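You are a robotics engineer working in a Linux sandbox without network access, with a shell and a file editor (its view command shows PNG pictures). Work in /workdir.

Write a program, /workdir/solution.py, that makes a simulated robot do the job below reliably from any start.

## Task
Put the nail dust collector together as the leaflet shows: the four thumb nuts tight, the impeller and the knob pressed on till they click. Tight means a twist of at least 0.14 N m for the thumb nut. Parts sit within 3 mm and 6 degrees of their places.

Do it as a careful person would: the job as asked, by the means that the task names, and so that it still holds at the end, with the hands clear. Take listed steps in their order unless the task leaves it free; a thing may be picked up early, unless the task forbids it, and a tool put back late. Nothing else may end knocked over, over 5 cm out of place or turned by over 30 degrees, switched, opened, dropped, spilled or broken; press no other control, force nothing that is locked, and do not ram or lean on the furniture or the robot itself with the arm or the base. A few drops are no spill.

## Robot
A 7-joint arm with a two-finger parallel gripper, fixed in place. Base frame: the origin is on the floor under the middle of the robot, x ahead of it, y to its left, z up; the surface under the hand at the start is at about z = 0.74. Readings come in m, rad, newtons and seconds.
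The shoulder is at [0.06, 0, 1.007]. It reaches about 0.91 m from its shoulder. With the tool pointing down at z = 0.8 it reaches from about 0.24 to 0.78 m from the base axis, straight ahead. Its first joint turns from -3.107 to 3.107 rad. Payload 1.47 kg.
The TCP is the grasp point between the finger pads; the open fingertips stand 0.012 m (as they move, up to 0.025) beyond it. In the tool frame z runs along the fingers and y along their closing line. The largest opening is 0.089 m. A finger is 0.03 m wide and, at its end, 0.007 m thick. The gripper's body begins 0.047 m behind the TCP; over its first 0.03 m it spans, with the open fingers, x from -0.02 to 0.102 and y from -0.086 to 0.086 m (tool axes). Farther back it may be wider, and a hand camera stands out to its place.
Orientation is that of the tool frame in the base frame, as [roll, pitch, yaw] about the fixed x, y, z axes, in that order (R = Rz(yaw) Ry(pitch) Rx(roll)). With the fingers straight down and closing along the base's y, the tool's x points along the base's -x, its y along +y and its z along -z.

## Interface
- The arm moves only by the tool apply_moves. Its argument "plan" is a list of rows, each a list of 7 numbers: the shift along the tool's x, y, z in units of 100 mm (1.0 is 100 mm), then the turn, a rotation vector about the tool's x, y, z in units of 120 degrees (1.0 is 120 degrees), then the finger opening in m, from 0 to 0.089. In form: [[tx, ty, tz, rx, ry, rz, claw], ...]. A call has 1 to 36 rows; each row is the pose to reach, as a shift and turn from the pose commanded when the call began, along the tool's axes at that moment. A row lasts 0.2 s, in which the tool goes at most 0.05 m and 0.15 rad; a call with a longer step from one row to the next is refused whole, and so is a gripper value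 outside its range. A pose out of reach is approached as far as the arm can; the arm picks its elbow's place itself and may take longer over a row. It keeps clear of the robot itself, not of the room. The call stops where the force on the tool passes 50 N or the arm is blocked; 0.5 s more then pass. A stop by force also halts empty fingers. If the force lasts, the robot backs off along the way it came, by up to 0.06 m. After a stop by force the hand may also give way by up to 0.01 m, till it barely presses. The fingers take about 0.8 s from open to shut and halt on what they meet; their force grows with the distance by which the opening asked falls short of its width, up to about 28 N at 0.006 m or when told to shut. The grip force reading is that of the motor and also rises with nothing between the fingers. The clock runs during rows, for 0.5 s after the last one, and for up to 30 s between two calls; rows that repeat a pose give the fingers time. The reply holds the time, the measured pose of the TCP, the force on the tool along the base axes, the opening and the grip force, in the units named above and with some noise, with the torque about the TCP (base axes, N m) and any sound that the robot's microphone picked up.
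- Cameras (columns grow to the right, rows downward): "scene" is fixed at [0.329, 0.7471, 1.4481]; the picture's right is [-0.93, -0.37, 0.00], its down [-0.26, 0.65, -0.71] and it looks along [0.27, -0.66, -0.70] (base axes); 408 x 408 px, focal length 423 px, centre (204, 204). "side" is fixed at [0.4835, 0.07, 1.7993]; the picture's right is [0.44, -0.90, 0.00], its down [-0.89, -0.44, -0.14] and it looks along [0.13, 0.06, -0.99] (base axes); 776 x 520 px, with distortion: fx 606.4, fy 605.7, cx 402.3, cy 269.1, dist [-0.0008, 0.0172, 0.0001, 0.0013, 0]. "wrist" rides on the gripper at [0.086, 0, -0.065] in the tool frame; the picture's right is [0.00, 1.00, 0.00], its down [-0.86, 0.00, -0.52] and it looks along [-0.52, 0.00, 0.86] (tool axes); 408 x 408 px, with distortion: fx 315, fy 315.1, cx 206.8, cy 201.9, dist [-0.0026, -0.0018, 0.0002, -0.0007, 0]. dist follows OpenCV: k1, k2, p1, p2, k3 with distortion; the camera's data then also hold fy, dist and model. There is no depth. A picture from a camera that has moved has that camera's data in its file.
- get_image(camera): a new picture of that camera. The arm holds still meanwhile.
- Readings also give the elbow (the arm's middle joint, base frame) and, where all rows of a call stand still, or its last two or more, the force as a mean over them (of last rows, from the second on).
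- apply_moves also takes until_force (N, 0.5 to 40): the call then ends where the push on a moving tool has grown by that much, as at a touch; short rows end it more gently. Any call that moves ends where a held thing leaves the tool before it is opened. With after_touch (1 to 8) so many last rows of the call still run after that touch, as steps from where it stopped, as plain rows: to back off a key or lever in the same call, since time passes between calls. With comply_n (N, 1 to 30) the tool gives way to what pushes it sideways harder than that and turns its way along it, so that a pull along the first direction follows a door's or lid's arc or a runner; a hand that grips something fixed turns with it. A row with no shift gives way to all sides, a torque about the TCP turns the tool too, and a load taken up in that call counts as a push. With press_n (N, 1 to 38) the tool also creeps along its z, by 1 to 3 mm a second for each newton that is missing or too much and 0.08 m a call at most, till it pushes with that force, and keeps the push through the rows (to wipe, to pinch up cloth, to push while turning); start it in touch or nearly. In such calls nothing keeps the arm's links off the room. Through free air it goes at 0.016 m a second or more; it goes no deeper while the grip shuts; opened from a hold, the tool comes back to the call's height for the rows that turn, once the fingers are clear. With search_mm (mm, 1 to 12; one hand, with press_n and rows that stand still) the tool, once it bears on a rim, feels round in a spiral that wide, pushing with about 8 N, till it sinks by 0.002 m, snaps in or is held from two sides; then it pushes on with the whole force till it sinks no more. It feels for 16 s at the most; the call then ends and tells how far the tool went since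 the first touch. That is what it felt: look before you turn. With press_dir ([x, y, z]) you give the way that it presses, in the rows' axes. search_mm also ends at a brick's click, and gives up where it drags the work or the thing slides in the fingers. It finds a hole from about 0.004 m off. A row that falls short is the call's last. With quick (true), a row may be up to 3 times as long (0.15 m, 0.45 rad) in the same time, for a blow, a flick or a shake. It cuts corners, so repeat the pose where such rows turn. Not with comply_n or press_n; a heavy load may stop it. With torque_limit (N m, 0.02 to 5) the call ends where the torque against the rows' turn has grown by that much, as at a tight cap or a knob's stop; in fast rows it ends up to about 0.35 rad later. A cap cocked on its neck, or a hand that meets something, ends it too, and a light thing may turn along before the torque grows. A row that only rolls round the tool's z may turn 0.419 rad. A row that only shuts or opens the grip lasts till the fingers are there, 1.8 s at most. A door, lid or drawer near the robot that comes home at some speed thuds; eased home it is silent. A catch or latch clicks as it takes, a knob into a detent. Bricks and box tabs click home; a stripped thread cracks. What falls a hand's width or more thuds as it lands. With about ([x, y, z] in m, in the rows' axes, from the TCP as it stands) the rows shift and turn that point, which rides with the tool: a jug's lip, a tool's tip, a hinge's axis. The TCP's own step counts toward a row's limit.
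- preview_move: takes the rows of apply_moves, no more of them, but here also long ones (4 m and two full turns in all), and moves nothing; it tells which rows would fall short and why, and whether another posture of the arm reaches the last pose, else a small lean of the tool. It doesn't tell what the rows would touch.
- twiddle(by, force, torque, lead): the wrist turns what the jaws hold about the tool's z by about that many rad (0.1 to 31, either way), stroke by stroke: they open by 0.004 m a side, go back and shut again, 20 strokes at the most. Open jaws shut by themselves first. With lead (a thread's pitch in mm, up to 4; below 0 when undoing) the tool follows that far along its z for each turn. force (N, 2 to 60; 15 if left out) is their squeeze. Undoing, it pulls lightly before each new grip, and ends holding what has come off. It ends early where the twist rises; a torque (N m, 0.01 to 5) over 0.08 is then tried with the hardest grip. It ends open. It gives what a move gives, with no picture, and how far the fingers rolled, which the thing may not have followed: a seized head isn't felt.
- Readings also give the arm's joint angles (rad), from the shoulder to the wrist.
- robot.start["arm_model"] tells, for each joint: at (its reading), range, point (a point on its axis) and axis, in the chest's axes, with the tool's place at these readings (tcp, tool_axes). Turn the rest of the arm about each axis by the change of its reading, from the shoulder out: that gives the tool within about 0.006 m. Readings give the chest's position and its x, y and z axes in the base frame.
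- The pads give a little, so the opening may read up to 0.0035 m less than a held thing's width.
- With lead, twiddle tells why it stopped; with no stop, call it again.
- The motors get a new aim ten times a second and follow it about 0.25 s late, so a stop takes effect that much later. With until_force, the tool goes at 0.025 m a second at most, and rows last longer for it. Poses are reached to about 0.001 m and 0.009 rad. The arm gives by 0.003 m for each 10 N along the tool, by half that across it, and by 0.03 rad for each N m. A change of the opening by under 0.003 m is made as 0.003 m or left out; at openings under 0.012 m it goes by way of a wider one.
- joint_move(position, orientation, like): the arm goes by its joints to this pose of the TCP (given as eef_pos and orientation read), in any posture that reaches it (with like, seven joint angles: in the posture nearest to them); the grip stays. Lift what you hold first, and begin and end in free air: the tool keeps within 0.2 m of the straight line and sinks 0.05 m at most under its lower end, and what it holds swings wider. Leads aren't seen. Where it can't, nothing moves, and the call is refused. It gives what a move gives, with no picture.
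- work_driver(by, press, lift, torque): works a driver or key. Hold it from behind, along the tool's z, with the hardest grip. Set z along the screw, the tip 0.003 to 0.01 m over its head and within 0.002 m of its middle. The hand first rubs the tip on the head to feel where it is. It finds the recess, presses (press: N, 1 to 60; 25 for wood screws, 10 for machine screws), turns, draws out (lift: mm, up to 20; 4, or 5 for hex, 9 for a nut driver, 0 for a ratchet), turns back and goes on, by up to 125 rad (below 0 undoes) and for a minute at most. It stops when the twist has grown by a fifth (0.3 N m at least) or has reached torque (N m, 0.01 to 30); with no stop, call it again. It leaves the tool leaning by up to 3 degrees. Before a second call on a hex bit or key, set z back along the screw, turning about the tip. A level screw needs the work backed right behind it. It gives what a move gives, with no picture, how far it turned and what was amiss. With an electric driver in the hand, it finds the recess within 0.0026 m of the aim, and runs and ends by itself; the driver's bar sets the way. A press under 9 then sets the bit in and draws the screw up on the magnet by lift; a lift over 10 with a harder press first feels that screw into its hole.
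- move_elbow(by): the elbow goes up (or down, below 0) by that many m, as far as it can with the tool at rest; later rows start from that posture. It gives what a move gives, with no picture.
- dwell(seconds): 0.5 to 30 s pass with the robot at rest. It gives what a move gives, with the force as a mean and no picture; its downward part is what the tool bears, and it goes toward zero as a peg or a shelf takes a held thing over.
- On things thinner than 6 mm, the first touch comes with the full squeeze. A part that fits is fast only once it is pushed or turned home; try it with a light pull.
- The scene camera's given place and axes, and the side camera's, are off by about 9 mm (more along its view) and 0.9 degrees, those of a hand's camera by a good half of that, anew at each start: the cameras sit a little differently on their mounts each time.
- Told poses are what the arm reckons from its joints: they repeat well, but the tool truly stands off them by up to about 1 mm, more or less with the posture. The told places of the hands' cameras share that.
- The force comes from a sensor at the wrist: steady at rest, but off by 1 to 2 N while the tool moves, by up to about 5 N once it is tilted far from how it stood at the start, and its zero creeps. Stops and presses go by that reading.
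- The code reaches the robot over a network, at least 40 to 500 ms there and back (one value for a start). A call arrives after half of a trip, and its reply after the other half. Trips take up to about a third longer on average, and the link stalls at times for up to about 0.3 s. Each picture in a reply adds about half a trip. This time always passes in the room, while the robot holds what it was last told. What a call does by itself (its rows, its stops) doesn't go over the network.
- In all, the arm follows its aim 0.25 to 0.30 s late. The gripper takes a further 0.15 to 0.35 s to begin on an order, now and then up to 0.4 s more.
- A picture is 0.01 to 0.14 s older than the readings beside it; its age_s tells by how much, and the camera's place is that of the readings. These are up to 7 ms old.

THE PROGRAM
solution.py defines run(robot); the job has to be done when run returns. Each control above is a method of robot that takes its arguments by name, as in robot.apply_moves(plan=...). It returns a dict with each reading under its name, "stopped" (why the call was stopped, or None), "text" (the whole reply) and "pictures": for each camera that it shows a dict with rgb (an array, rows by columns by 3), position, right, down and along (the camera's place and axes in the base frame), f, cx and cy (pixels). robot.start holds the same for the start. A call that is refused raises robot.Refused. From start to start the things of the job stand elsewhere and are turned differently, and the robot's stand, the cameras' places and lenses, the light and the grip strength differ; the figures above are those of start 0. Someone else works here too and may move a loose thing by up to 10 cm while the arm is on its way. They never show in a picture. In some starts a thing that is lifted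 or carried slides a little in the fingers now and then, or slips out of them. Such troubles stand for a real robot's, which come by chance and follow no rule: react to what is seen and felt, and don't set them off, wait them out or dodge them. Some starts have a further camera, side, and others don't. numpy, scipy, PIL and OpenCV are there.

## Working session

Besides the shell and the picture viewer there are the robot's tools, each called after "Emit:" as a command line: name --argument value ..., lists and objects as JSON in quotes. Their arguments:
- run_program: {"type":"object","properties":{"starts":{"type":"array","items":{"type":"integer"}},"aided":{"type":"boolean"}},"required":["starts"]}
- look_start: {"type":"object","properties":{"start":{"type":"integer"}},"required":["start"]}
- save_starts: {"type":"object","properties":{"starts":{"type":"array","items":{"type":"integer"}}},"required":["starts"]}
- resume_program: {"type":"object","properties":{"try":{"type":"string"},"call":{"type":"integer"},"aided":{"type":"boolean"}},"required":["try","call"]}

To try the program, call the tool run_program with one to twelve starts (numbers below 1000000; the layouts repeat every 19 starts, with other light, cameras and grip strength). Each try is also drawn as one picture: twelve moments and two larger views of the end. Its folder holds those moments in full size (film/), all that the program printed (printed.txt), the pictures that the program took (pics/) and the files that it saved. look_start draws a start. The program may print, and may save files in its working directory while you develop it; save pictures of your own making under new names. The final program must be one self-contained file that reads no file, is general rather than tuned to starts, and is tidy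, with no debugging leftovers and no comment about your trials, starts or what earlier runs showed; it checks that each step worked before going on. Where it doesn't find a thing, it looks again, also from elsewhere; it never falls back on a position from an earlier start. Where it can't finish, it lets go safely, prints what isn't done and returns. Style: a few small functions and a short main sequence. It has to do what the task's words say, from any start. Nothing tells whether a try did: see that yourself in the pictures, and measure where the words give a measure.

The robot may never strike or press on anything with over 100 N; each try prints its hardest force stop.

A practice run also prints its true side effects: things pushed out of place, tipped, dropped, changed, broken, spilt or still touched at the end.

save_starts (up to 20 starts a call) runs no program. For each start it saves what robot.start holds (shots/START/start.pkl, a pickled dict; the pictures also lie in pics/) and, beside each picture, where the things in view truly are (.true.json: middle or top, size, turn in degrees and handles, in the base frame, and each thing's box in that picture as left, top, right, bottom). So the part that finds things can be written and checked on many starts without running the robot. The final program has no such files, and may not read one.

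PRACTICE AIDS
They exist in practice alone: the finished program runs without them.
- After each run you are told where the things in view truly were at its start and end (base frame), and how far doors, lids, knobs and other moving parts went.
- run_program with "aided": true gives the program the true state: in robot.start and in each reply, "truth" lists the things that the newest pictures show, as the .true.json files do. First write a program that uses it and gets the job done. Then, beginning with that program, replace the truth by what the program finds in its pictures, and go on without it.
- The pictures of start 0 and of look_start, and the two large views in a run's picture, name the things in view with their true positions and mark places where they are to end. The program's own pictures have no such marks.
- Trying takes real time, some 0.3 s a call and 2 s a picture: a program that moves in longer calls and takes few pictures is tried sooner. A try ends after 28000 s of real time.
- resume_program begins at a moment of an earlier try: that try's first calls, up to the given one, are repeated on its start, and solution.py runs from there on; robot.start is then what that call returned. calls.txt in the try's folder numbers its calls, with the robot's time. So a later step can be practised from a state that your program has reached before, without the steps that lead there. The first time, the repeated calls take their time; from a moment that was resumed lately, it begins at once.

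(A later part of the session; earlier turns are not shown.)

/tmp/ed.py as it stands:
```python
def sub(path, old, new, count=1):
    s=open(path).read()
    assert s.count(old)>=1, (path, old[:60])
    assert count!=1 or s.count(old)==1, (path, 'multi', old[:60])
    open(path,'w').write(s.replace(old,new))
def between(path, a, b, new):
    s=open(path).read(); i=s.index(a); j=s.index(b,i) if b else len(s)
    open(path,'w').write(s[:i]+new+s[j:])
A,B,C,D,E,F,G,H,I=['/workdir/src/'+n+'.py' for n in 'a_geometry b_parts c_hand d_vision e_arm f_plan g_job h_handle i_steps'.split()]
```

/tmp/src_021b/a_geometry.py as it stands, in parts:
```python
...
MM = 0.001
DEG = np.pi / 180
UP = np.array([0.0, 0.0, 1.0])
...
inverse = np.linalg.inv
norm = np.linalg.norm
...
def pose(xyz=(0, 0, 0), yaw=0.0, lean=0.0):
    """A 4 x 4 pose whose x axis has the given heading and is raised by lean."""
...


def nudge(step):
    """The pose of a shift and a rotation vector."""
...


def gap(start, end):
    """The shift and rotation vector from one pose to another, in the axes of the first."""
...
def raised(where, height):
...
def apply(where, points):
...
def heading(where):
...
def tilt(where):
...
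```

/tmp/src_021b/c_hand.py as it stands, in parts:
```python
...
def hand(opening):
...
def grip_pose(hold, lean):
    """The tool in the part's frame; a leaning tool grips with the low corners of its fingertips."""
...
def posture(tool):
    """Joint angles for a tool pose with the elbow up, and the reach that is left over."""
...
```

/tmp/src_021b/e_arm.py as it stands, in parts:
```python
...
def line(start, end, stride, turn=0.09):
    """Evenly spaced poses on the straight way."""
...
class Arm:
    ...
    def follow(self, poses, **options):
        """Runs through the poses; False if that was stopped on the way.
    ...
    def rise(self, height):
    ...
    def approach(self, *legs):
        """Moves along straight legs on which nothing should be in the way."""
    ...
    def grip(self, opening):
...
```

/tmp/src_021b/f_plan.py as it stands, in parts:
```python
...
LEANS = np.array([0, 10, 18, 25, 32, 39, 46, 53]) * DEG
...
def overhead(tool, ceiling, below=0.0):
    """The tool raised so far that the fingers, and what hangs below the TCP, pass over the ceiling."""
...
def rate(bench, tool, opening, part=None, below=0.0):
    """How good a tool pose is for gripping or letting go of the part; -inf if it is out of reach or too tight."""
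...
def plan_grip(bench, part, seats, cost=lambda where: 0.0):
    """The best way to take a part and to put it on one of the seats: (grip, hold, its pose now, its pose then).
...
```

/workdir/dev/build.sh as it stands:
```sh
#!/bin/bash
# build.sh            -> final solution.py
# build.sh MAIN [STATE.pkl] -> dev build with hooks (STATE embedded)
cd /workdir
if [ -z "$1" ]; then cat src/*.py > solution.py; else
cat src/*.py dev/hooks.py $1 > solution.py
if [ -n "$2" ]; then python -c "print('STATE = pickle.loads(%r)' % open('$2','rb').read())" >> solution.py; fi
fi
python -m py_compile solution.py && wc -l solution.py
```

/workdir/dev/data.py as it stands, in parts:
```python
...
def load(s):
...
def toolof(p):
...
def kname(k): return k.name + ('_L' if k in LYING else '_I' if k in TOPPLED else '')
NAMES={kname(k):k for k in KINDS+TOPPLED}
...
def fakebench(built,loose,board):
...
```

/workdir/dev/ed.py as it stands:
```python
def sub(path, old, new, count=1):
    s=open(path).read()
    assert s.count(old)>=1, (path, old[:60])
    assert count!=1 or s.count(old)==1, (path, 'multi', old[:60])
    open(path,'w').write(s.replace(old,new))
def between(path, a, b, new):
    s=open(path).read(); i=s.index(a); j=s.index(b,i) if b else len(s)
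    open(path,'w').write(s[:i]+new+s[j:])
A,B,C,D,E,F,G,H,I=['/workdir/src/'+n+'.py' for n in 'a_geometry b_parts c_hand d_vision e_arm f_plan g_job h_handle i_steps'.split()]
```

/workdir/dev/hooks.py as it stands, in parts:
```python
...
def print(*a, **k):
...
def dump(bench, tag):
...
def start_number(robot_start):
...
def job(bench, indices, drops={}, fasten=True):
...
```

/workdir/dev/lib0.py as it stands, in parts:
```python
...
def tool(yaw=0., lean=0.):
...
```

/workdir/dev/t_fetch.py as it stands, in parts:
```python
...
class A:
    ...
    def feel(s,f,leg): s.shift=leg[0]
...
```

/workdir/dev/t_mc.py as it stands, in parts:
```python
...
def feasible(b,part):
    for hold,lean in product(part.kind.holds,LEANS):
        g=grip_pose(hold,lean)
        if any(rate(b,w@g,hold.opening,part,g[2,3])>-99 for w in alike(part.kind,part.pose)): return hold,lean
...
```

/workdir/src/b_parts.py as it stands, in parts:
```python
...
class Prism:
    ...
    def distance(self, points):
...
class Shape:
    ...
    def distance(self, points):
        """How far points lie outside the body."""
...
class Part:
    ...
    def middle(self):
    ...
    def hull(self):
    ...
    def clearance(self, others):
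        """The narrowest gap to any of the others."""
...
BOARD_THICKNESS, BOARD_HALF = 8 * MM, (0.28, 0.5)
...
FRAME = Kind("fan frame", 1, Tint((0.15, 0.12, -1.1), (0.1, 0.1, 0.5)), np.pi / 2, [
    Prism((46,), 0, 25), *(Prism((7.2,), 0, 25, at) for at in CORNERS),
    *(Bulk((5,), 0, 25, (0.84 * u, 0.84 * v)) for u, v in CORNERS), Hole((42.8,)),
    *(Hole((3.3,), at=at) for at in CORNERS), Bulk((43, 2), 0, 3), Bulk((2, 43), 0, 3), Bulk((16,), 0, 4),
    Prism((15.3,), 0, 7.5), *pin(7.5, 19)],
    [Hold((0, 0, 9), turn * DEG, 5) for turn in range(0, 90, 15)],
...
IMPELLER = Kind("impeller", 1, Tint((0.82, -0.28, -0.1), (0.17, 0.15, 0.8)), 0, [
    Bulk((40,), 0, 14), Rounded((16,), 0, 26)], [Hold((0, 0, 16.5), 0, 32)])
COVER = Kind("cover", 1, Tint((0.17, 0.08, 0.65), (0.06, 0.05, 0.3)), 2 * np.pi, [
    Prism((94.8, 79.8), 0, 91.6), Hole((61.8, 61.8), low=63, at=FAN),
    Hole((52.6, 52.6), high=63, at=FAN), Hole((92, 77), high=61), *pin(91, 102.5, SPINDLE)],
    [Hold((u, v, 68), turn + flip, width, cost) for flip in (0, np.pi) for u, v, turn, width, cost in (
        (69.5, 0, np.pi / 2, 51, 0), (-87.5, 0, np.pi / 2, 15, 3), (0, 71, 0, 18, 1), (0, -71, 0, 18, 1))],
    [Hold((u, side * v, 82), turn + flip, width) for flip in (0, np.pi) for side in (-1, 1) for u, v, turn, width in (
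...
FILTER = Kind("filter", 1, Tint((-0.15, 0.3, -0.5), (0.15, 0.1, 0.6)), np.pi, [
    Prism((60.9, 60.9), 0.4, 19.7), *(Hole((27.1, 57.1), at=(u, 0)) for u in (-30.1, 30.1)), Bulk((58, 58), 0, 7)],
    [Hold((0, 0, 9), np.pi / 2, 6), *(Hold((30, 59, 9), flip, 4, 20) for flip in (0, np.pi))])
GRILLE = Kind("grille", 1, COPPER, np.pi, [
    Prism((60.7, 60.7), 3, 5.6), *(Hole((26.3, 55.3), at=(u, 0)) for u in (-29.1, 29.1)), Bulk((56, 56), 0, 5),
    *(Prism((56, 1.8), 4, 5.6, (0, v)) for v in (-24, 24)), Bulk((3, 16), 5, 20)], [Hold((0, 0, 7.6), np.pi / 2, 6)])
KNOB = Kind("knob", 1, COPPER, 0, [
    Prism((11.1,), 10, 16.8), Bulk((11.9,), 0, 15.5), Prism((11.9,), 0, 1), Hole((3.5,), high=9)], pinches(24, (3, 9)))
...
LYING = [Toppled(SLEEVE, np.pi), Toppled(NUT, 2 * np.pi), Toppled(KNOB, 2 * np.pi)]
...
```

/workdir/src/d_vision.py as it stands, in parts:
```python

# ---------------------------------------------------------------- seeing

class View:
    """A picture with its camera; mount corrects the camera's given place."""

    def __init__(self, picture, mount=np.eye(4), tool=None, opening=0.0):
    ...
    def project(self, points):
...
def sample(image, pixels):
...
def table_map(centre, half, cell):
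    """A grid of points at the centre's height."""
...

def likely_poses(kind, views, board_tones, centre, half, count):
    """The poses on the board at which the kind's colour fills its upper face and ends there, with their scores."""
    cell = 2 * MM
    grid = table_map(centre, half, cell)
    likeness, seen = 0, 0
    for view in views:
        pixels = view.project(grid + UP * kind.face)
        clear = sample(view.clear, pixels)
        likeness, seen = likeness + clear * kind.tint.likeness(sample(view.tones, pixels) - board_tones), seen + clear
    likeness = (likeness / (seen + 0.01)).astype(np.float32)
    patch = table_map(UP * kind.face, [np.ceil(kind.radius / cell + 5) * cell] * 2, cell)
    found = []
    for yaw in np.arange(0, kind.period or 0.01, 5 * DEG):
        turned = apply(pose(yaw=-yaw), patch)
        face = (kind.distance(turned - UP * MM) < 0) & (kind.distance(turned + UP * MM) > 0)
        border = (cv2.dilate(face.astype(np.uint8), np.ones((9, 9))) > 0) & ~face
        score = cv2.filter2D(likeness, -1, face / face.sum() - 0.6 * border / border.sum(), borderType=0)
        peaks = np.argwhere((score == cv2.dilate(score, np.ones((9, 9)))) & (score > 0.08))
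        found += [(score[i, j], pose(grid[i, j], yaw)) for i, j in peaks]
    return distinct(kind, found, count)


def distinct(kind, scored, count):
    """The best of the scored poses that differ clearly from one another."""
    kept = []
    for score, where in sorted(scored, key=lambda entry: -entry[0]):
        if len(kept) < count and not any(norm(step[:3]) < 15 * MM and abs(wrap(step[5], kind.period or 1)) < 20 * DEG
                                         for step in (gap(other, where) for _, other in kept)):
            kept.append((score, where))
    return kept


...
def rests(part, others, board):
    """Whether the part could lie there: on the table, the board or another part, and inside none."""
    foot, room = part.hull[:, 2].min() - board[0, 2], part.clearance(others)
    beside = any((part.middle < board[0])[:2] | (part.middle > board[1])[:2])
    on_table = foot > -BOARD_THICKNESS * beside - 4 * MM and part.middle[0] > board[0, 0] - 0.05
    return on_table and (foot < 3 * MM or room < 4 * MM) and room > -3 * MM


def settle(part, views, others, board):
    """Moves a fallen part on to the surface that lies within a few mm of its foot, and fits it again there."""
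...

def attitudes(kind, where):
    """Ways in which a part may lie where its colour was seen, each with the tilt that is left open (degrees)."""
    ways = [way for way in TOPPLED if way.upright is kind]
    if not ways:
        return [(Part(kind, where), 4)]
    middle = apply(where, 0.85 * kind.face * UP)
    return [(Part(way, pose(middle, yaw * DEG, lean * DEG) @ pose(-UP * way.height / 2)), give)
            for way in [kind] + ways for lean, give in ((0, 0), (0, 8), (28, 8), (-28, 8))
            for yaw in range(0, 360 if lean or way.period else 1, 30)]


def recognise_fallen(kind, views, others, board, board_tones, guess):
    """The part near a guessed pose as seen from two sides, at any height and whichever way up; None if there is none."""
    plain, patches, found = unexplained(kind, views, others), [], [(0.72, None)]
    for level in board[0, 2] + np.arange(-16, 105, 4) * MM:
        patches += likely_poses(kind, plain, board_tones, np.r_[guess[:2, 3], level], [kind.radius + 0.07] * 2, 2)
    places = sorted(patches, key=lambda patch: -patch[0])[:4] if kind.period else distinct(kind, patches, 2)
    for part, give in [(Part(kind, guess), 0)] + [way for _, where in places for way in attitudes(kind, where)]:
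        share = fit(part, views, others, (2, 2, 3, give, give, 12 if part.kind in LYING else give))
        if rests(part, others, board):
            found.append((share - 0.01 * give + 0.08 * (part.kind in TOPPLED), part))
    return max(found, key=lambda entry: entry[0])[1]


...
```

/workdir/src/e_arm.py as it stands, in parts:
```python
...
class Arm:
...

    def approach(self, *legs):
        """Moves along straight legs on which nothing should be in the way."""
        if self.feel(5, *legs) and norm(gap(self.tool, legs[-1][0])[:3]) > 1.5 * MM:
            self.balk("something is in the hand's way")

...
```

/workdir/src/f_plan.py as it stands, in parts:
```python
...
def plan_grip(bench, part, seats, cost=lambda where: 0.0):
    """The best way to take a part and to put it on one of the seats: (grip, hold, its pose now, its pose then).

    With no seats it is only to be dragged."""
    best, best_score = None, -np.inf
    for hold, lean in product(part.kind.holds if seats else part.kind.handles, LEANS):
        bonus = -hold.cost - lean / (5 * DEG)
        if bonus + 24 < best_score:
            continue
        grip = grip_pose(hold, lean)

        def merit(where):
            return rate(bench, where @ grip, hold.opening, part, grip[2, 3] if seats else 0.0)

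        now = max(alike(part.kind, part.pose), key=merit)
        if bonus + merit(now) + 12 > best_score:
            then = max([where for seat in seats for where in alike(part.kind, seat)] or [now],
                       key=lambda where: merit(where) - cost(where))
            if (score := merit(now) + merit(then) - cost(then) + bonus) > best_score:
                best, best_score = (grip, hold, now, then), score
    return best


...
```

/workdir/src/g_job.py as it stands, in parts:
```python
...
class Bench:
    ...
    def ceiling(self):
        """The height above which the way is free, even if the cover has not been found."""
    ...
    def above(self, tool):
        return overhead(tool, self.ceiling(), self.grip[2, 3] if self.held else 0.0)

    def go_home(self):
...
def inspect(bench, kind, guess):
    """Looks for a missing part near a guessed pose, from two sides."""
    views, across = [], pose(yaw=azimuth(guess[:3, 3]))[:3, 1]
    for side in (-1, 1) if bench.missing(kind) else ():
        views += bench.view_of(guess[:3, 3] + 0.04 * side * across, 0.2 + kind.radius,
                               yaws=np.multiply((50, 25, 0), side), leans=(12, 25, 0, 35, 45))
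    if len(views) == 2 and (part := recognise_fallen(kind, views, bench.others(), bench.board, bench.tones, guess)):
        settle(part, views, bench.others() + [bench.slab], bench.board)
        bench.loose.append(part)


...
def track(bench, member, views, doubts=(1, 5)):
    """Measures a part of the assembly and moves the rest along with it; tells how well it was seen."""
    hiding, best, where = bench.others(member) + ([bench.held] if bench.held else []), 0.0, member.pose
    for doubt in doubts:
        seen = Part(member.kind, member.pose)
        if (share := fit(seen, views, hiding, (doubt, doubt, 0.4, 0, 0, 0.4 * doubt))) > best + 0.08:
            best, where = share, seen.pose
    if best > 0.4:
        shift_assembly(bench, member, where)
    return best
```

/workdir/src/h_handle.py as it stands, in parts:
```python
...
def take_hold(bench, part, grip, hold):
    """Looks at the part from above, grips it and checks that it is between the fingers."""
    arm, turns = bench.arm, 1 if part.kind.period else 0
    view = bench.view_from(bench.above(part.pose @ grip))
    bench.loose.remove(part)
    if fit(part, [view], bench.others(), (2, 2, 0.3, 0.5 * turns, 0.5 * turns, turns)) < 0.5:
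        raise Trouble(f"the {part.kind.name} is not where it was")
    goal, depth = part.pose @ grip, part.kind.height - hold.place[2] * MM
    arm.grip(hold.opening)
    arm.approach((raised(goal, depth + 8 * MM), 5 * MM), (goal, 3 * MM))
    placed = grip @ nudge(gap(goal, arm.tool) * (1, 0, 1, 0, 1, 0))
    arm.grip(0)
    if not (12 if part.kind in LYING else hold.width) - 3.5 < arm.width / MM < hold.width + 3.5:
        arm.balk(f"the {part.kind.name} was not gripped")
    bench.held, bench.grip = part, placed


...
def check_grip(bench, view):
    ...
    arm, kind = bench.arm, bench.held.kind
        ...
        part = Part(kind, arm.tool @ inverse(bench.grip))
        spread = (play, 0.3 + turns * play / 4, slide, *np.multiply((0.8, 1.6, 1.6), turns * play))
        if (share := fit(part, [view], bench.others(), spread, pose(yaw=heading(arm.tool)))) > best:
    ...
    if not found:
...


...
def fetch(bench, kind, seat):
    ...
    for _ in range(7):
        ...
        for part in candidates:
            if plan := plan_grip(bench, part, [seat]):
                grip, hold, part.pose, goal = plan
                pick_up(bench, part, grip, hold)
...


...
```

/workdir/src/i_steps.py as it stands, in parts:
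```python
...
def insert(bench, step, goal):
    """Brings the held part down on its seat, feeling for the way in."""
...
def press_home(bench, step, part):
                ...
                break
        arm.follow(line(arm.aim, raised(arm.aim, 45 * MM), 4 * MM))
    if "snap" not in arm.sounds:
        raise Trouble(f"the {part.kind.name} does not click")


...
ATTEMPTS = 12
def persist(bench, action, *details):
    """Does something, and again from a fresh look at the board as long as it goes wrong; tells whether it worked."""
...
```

```bash
cd /workdir; cat > /tmp/e3.py <<'EOF'
exec(open('/workdir/dev/ed.py').read())
sub(I,'''        arm.follow(line(arm.aim, raised(arm.aim, 45 * MM), 4 * MM))
''','''        arm.rise(60 * MM)
        arm.aim = arm.tool
''')
sub(G,"> best + 0.08:","> best + 0.2:")
sub(H,"0.3 + turns * play / 4","0.8 + turns * play / 4")
sub(D,'''    foot, room = part.hull[:, 2].min() - board[0, 2], part.clearance(others)
    beside = any((part.middle < board[0])[:2] | (part.middle > board[1])[:2])
''','''    foot, room = part.hull[:, 2].min() - board[0, 2], part.clearance(others)
    beside = np.any((part.hull < board[0])[:, :2] | (part.hull > board[1])[:, :2])
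''')
EOF
python /tmp/e3.py; grep "inspect#" runs/023_start120/calls.log | tail -3 | cut -c1-200; cat > /tmp/t.py <<'EOF'
import sys; sys.path.insert(0,'/workdir/dev')
from data import *
d=pickle.load(open('/workdir/runs/023_start120/state_12.pkl','rb')); built=[Part(NAMES[n],T) for n,T in d['built']]
L=pickle.load(open('/workdir/runs/023_start120/log.pkl','rb')); i=[i for i,p in enumerate(L) if 'inspect' in p][-1]; q=L[i]['inspect']
vs=[View(x,d['mount'],toolof(x)@d['offset'],x['o']['gripper_width']) for x in L[i-1:i+1]]
part=recognise_fallen(KNOB,vs,built,d['board'],d['tones'],q['guess']); b=fakebench(built,[part],d['board']); settle(part,vs,built+[b.slab],b.board)
print(kname(part.kind),part.middle,heading(part.pose)/DEG,part.clearance(built)); pickle.dump((kname(part.kind),part.pose),open('/tmp/knob120.pkl','wb'))
for lean in (-25,-18,-10,0,10,18,25,32,39,46,53):
    n=m=0
    for hold in part.kind.holds:
        t=part.pose@grip_pose(hold,lean*DEG)
        free=all(Part(hand(hold.opening),raised(t,h*MM)).clearance(built+[b.slab])>MM for h in (.8,5,25))
        n+=free; m+=free and rate(b,t,hold.opening,part)>-99
        if free and n<3: print('   ',round(heading(t)/DEG),posture(t)[0].round(2),hold.inset)
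    print(lean,n,m)
EOF
python /tmp/t.py
```

```text
   inspect#84 filter at [0.761, -0.125, 0.748] -> filter [0.7622, -0.1263, 0.7584] y90 t0 truth[0.762, -0.126, 0.758] y89.0 t0 6s
   inspect#98 knob at [0.689, 0.081, 0.854] -> None 0s
   inspect#103 knob at [0.935, 0.019, 0.748] -> knob_L [0.9401, 0.0283, 0.7653] y-9 t30 truth[0.628, 0.212, 0.76] y-171.0 t88 9s
knob_L [0.9400963  0.02831992 0.76530369] -8.973030743542402 0.02
    -8 [0.03 1.37 0.   0.4  0.02 1.28 0.16] 1.0
    -8 [0.03 1.37 0.   0.4  0.02 1.28 0.16] 1.0
-25 120 0
    -8 [ 0.03  1.39  0.    0.4  -0.    1.14  0.17] 1.0
    -8 [ 0.03  1.39  0.    0.4  -0.    1.14  0.17] 1.0
-18 124 0
    -9 [ 0.04  1.42  0.    0.4  -0.03  0.97  0.19] 1.0
    -9 [ 0.04  1.42  0.    0.4  -0.03  0.97  0.19] 1.0
-10 139 0
    -9 [ 0.04  1.47  0.    0.4  -0.09  0.75  0.24] 1.0
    -9 [ 0.04  1.47  0.    0.4  -0.09  0.75  0.24] 1.0
0 152 0
    -9 [ 0.05  1.52  0.    0.4  -0.18  0.53  0.32] 1.0
    -9 [ 0.05  1.52  0.    0.4  -0.18  0.53  0.32] 1.0
10 146 0
    49 [ 0.02  1.55  0.    0.4   0.33  0.44 -0.92] 1.0
    49 [ 0.02  1.55  0.    0.4   0.33  0.44 -0.92] 1.0
18 119 0
    53 [ 0.04  1.56  0.    0.4   0.59  0.36 -1.33] 1.0
    53 [ 0.04  1.56  0.    0.4   0.59  0.36 -1.33] 1.0
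25 131 0
    58 [ 0.04  1.53  0.    0.4   0.87  0.34 -2.01] 1.0
    58 [ 0.04  1.53  0.    0.4   0.87  0.34 -2.01] 1.0
32 132 0
    65 [ 0.01  1.53  0.    0.4   1.26  0.37 -2.38] 1.0
    65 [ 0.01  1.53  0.    0.4   1.26  0.37 -2.38] 1.0
39 132 0
    74 [-0.02  1.56  0.    0.4   1.6   0.44 -2.55] 1.0
    74 [-0.02  1.56  0.    0.4   1.6   0.44 -2.55] 1.0
46 132 0
    87 [-0.06  1.42  0.    0.71  2.04  0.6  -2.6 ] 1.0
    87 [-0.05  1.42  0.    0.7   2.03  0.6  -2.6 ] 0.5
53 119 0
```

```bash
cd /workdir; cat > /tmp/t.py <<'EOF'
import sys; sys.path.insert(0,'/workdir/dev')
from data import *
d=pickle.load(open('/workdir/runs/023_start120/state_12.pkl','rb')); built=[Part(NAMES[n],T) for n,T in d['built']]
part=Part(LYING[2],pose((.628,.212,.748),-171*DEG)); b=fakebench(built,[part],d['board']); print(part.clearance(built))
for lean in (-25,-18,-10,0,10,18,25,32,39,46,53):
    n=m=0; ex=''
    for hold in part.kind.holds:
        t=part.pose@grip_pose(hold,lean*DEG)
        free=all(Part(hand(hold.opening),raised(t,h*MM)).clearance(built+[b.slab])>MM for h in (.8,5,25))
        n+=free; m+=free and rate(b,t,hold.opening,part)>-99
        if free and n<3: ex+=f' {round(heading(t)/DEG)} {posture(t)[0][4:].round(2)} {hold.inset}'
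    print(lean,n,m,ex)
EOF
python /tmp/t.py; python - <<'EOF'
import pickle
s=pickle.load(open('/workdir/shots/0/start.pkl','rb')); print([j['range'] for j in s['arm_model']['joints']] if 'joints' in s['arm_model'] else s['arm_model'].keys())
EOF
```

```text
0.001673388356402981
-25 1 0  -171 [-0.36  0.15 -2.08] 0.5
-18 3 1  -171 [-0.22  0.29 -2.74] 0.5 -171 [-0.23  0.28 -2.72] 0.15
-10 2 1  -171 [-0.08  0.51 -2.87] 0.15 166 [-0.19  0.57 -2.36] 0.15
0 0 0 
10 0 0 
18 0 0 
25 0 0 
32 0 0 
39 0 0 
46 0 0 
53 0 0 
dict_keys(['at', 'range', 'point', 'axis', 'slides', 'tcp', 'tool_axes'])
```

```bash
cd /workdir; cat > /tmp/e4.py <<'EOF'
exec(open('/workdir/dev/ed.py').read())
between(D,'def likely_poses(','def distinct(','''@lru_cache(maxsize=None)
def template(kind, yaw):
    """A grid in the plane of the kind's upper face, and weights: above 0 on that face, below 0 just beside it."""
    patch = table_map(UP * kind.face, [np.ceil(kind.radius / CELL + 5) * CELL] * 2, CELL)
    turned = apply(pose(yaw=-yaw), patch)
    face = (kind.distance(turned - UP * MM) < 0) & (kind.distance(turned + UP * MM) > 0)
    border = (cv2.dilate(face.astype(np.uint8), np.ones((9, 9))) > 0) & ~face
    return patch, face / face.sum() - 0.6 * border / border.sum()


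def likely_poses(kind, views, board_tones, centre, half, count):
    """The level poses at which the kind's colour fills its upper face and ends there, with their scores."""
    grid, likeness, seen, found = table_map(centre, half, CELL), 0, 0, []
    for view in views:
        pixels = view.project(grid + UP * kind.face)
        clear = sample(view.clear, pixels)
        likeness, seen = likeness + clear * kind.tint.likeness(sample(view.tones, pixels) - board_tones), seen + clear
    likeness = (likeness / (seen + 0.01)).astype(np.float32)
    for yaw in np.arange(0, kind.period or 0.01, 5 * DEG):
        score = cv2.filter2D(likeness, -1, template(kind, yaw)[1], borderType=0)
        peaks = np.argwhere((score == cv2.dilate(score, np.ones((9, 9)))) & (score > 0.08))
        found += [(score[i, j], pose(grid[i, j], yaw)) for i, j in peaks]
    return distinct(kind, found, count)


def sloping_pose(kind, views, board_tones, where):
    """The pose near a level one, at any slope, at which the kind's colour fills its upper face best."""
    (patch, weights), random = template(kind, 0.0), np.random.default_rng(0)
    picks = random.choice(weights.size, 300, p=abs(weights.ravel()) / abs(weights).sum())
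    points, signs = patch.reshape(-1, 3)[picks] - UP * kind.face, np.sign(weights.ravel()[picks])
    maps = [(view.clear * kind.tint.likeness(view.tones - board_tones)).astype(np.float32) for view in views]
    face, steps = where @ pose(UP * kind.face), np.zeros((1, 6))
    for scale in 0.7 ** np.arange(10):
        steps = random.choice(steps, 1200) + scale * random.normal(0, (0.01, 0.01, 0.02, 0.3, 0.3, 0.15), (1200, 6))
        moved = apply(face, points @ Rotation.from_rotvec(-steps[:, 3:]).as_matrix() + steps[:, None, :3])
        scores = sum(sample(cv2.GaussianBlur(likeness, (0, 0), 6 * scale), view.project(moved)) @ signs
                     for likeness, view in zip(maps, views))
        steps = steps[np.argsort(-scores)[:25]]
    return face @ nudge(steps[0]) @ pose(-UP * kind.face)


''')
sub(D,'''# ---------------------------------------------------------------- seeing
''','''# ---------------------------------------------------------------- seeing

CELL = 2 * MM

''')
sub(D,'''    on_table = foot > -BOARD_THICKNESS * beside - 4 * MM and part.middle[0] > board[0, 0] - 0.05
''','''    on_table = foot > -BOARD_THICKNESS * beside - 4 * MM and board[0, 0] - 0.05 < part.middle[0] < board[1, 0] + 0.05
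''')
sub(D,'''def attitudes(kind, where):''','''def attitudes(kind, views, board_tones, where):''')
sub(D,'''        return [(Part(kind, where), 4)]
''','''        return [(Part(kind, where), 2), (Part(kind, sloping_pose(kind, views, board_tones, where)), 4)]
''')
sub(D,'''    for part, give in [(Part(kind, guess), 0)] + [way for _, where in places for way in attitudes(kind, where)]:
''','''    ways = [way for _, where in places for way in attitudes(kind, plain, board_tones, where)]
    for part, give in [(Part(kind, guess), 0)] + ways:
''')
sub(E,'''    def approach(self, *legs):
        """Moves along straight legs on which nothing should be in the way."""
        if self.feel(5, *legs) and norm(gap(self.tool, legs[-1][0])[:3]) > 1.5 * MM:
''','''    def approach(self, *legs, slack=1.5 * MM):
        """Moves along straight legs on which nothing should be in the way."""
        if self.feel(5, *legs) and norm(gap(self.tool, legs[-1][0])[:3]) > slack:
''')
sub(H,'''    arm.approach((raised(goal, depth + 8 * MM), 5 * MM), (goal, 3 * MM))
''','''    arm.approach((part.pose @ raised(grip, depth + 8 * MM), 5 * MM), (goal, 3 * MM), slack=0.35 * depth)
''')
sub(G,'''        return overhead(tool, self.ceiling(), self.grip[2, 3] if self.held else 0.0)
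''','''        foot = apply(tool @ inverse(self.grip), self.held.kind.hull)[:, 2].min() if self.held else tool[2, 3]
        return overhead(tool, self.ceiling(), tool[2, 3] - foot)
''')
sub(G,"np.multiply((50, 25, 0), side)","np.multiply((50, 25, 0, 80, 110), side)")
sub(F,'''product(part.kind.holds if seats else part.kind.handles, LEANS):
        bonus = -hold.cost - lean / (5 * DEG)
''','''product(part.kind.holds if seats else part.kind.handles, np.r_[LEANS, -LEANS[1:3]]):
        bonus = -hold.cost - max(lean, -3 * lean) / (5 * DEG)
''')
sub(H,'''            if plan := plan_grip(bench, part, [seat]):
''','''            if tilt(part.pose) < 4 * DEG and (plan := plan_grip(bench, part, [seat])):
''')
EOF
python /tmp/e4.py; dev/build.sh; sed -i 's/product(part.kind.holds,LEANS)/product(part.kind.holds,np.r_[LEANS,-LEANS[1:3]])/' dev/t_mc.py
cat > dev/m11.py <<'EOF'
DROPS = {}; RNG = [None]
_insert = insert
def insert(bench, step, goal):
    if DROPS.get(step.kind, 0) > 0:
        DROPS[step.kind] -= 1; SPY.drop = RNG[0].uniform(.62, .9); print('drop', step.kind.name, round(SPY.drop, 2), file=SPY.f)
    _insert(bench, step, goal)
_fetch = fetch; LOST = [0]
def fetch(bench, kind, seat):
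    if not any(p.kind.upright is kind for p in bench.loose):
        LOST[0] += 1
        if LOST[0] > 1: raise RuntimeError('lost')
    return _fetch(bench, kind, seat)
def dev_main(bench):
    global ATTEMPTS
    n = start_number(SPY.start); ATTEMPTS = 9; CAP[0] = 3300; RNG[0] = np.random.default_rng(n + SEED)
    order = [FRAME, IMPELLER, COVER, FILTER, GRILLE]
    for kind in order[FIRST[n]:]: DROPS[kind] = 3
    persist(bench, get_ready); dump(bench, 'r')
    job(bench, [0, 1, 2, 3, 4, 9, 10, 11, 12])
SEED = 0
FIRST = {1: 0, 4: 0, 6: 0, 7: 1, 8: 1, 11: 2, 12: 2, 13: 2, 15: 3, 16: 3, 17: 4, 18: 4}
EOF
(timeout 500 python dev/t_insp.py 023_start126:64 023_start120:84 023_start127 023_start123:89 2>&1 | cut -c1-170 | head -12 & timeout 300 python dev/t_plan.py 2 12 2>&1 | cut -c1-200 | tail -2; wait)
```

```text
1396 solution.py
2:  sle:32 sle:10 sle:25 sle:18 fan:32 thu:32[39,70] thu:10[10,150] thu:25[32,90] thu:18[32,130] imp:18 cov:FAIL fil:25 gri:25 kno:10 14
12:  sle:0 sle:0 sle:0 sle:0 fan:0/h3 thu:0[0,150] thu:0[0,150] thu:0[0,150] thu:0[0,150] imp:0 cov:0 fil:0 gri:0 kno:0 10
dz+0.2 ok  start126 64 ('cover', [659.7, 319.2, 798.0], 'y-103 t0') ([0.66, 0.32, 0.799], -103.0, 0) 19s
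dz-0.3 ok  start120 84 ('filter', [762.1, -126.4, 758.2], 'y89 t0') ([0.762, -0.126, 0.758], 89.0, 0) 9s
dz+0.0 ok  start127 37 ('thumb nut', [676.4, 129.0, 816.2], 'y-90 t0') ([0.677, 0.131, 0.817], 63.0, 0) 17s
BAD start123 89 None ([0.527, 0.303, 0.795], -61.0, 173) 17s
```

```bash
cd /workdir; dev/build.sh dev/m11.py
```

```text
1504 solution.py
```

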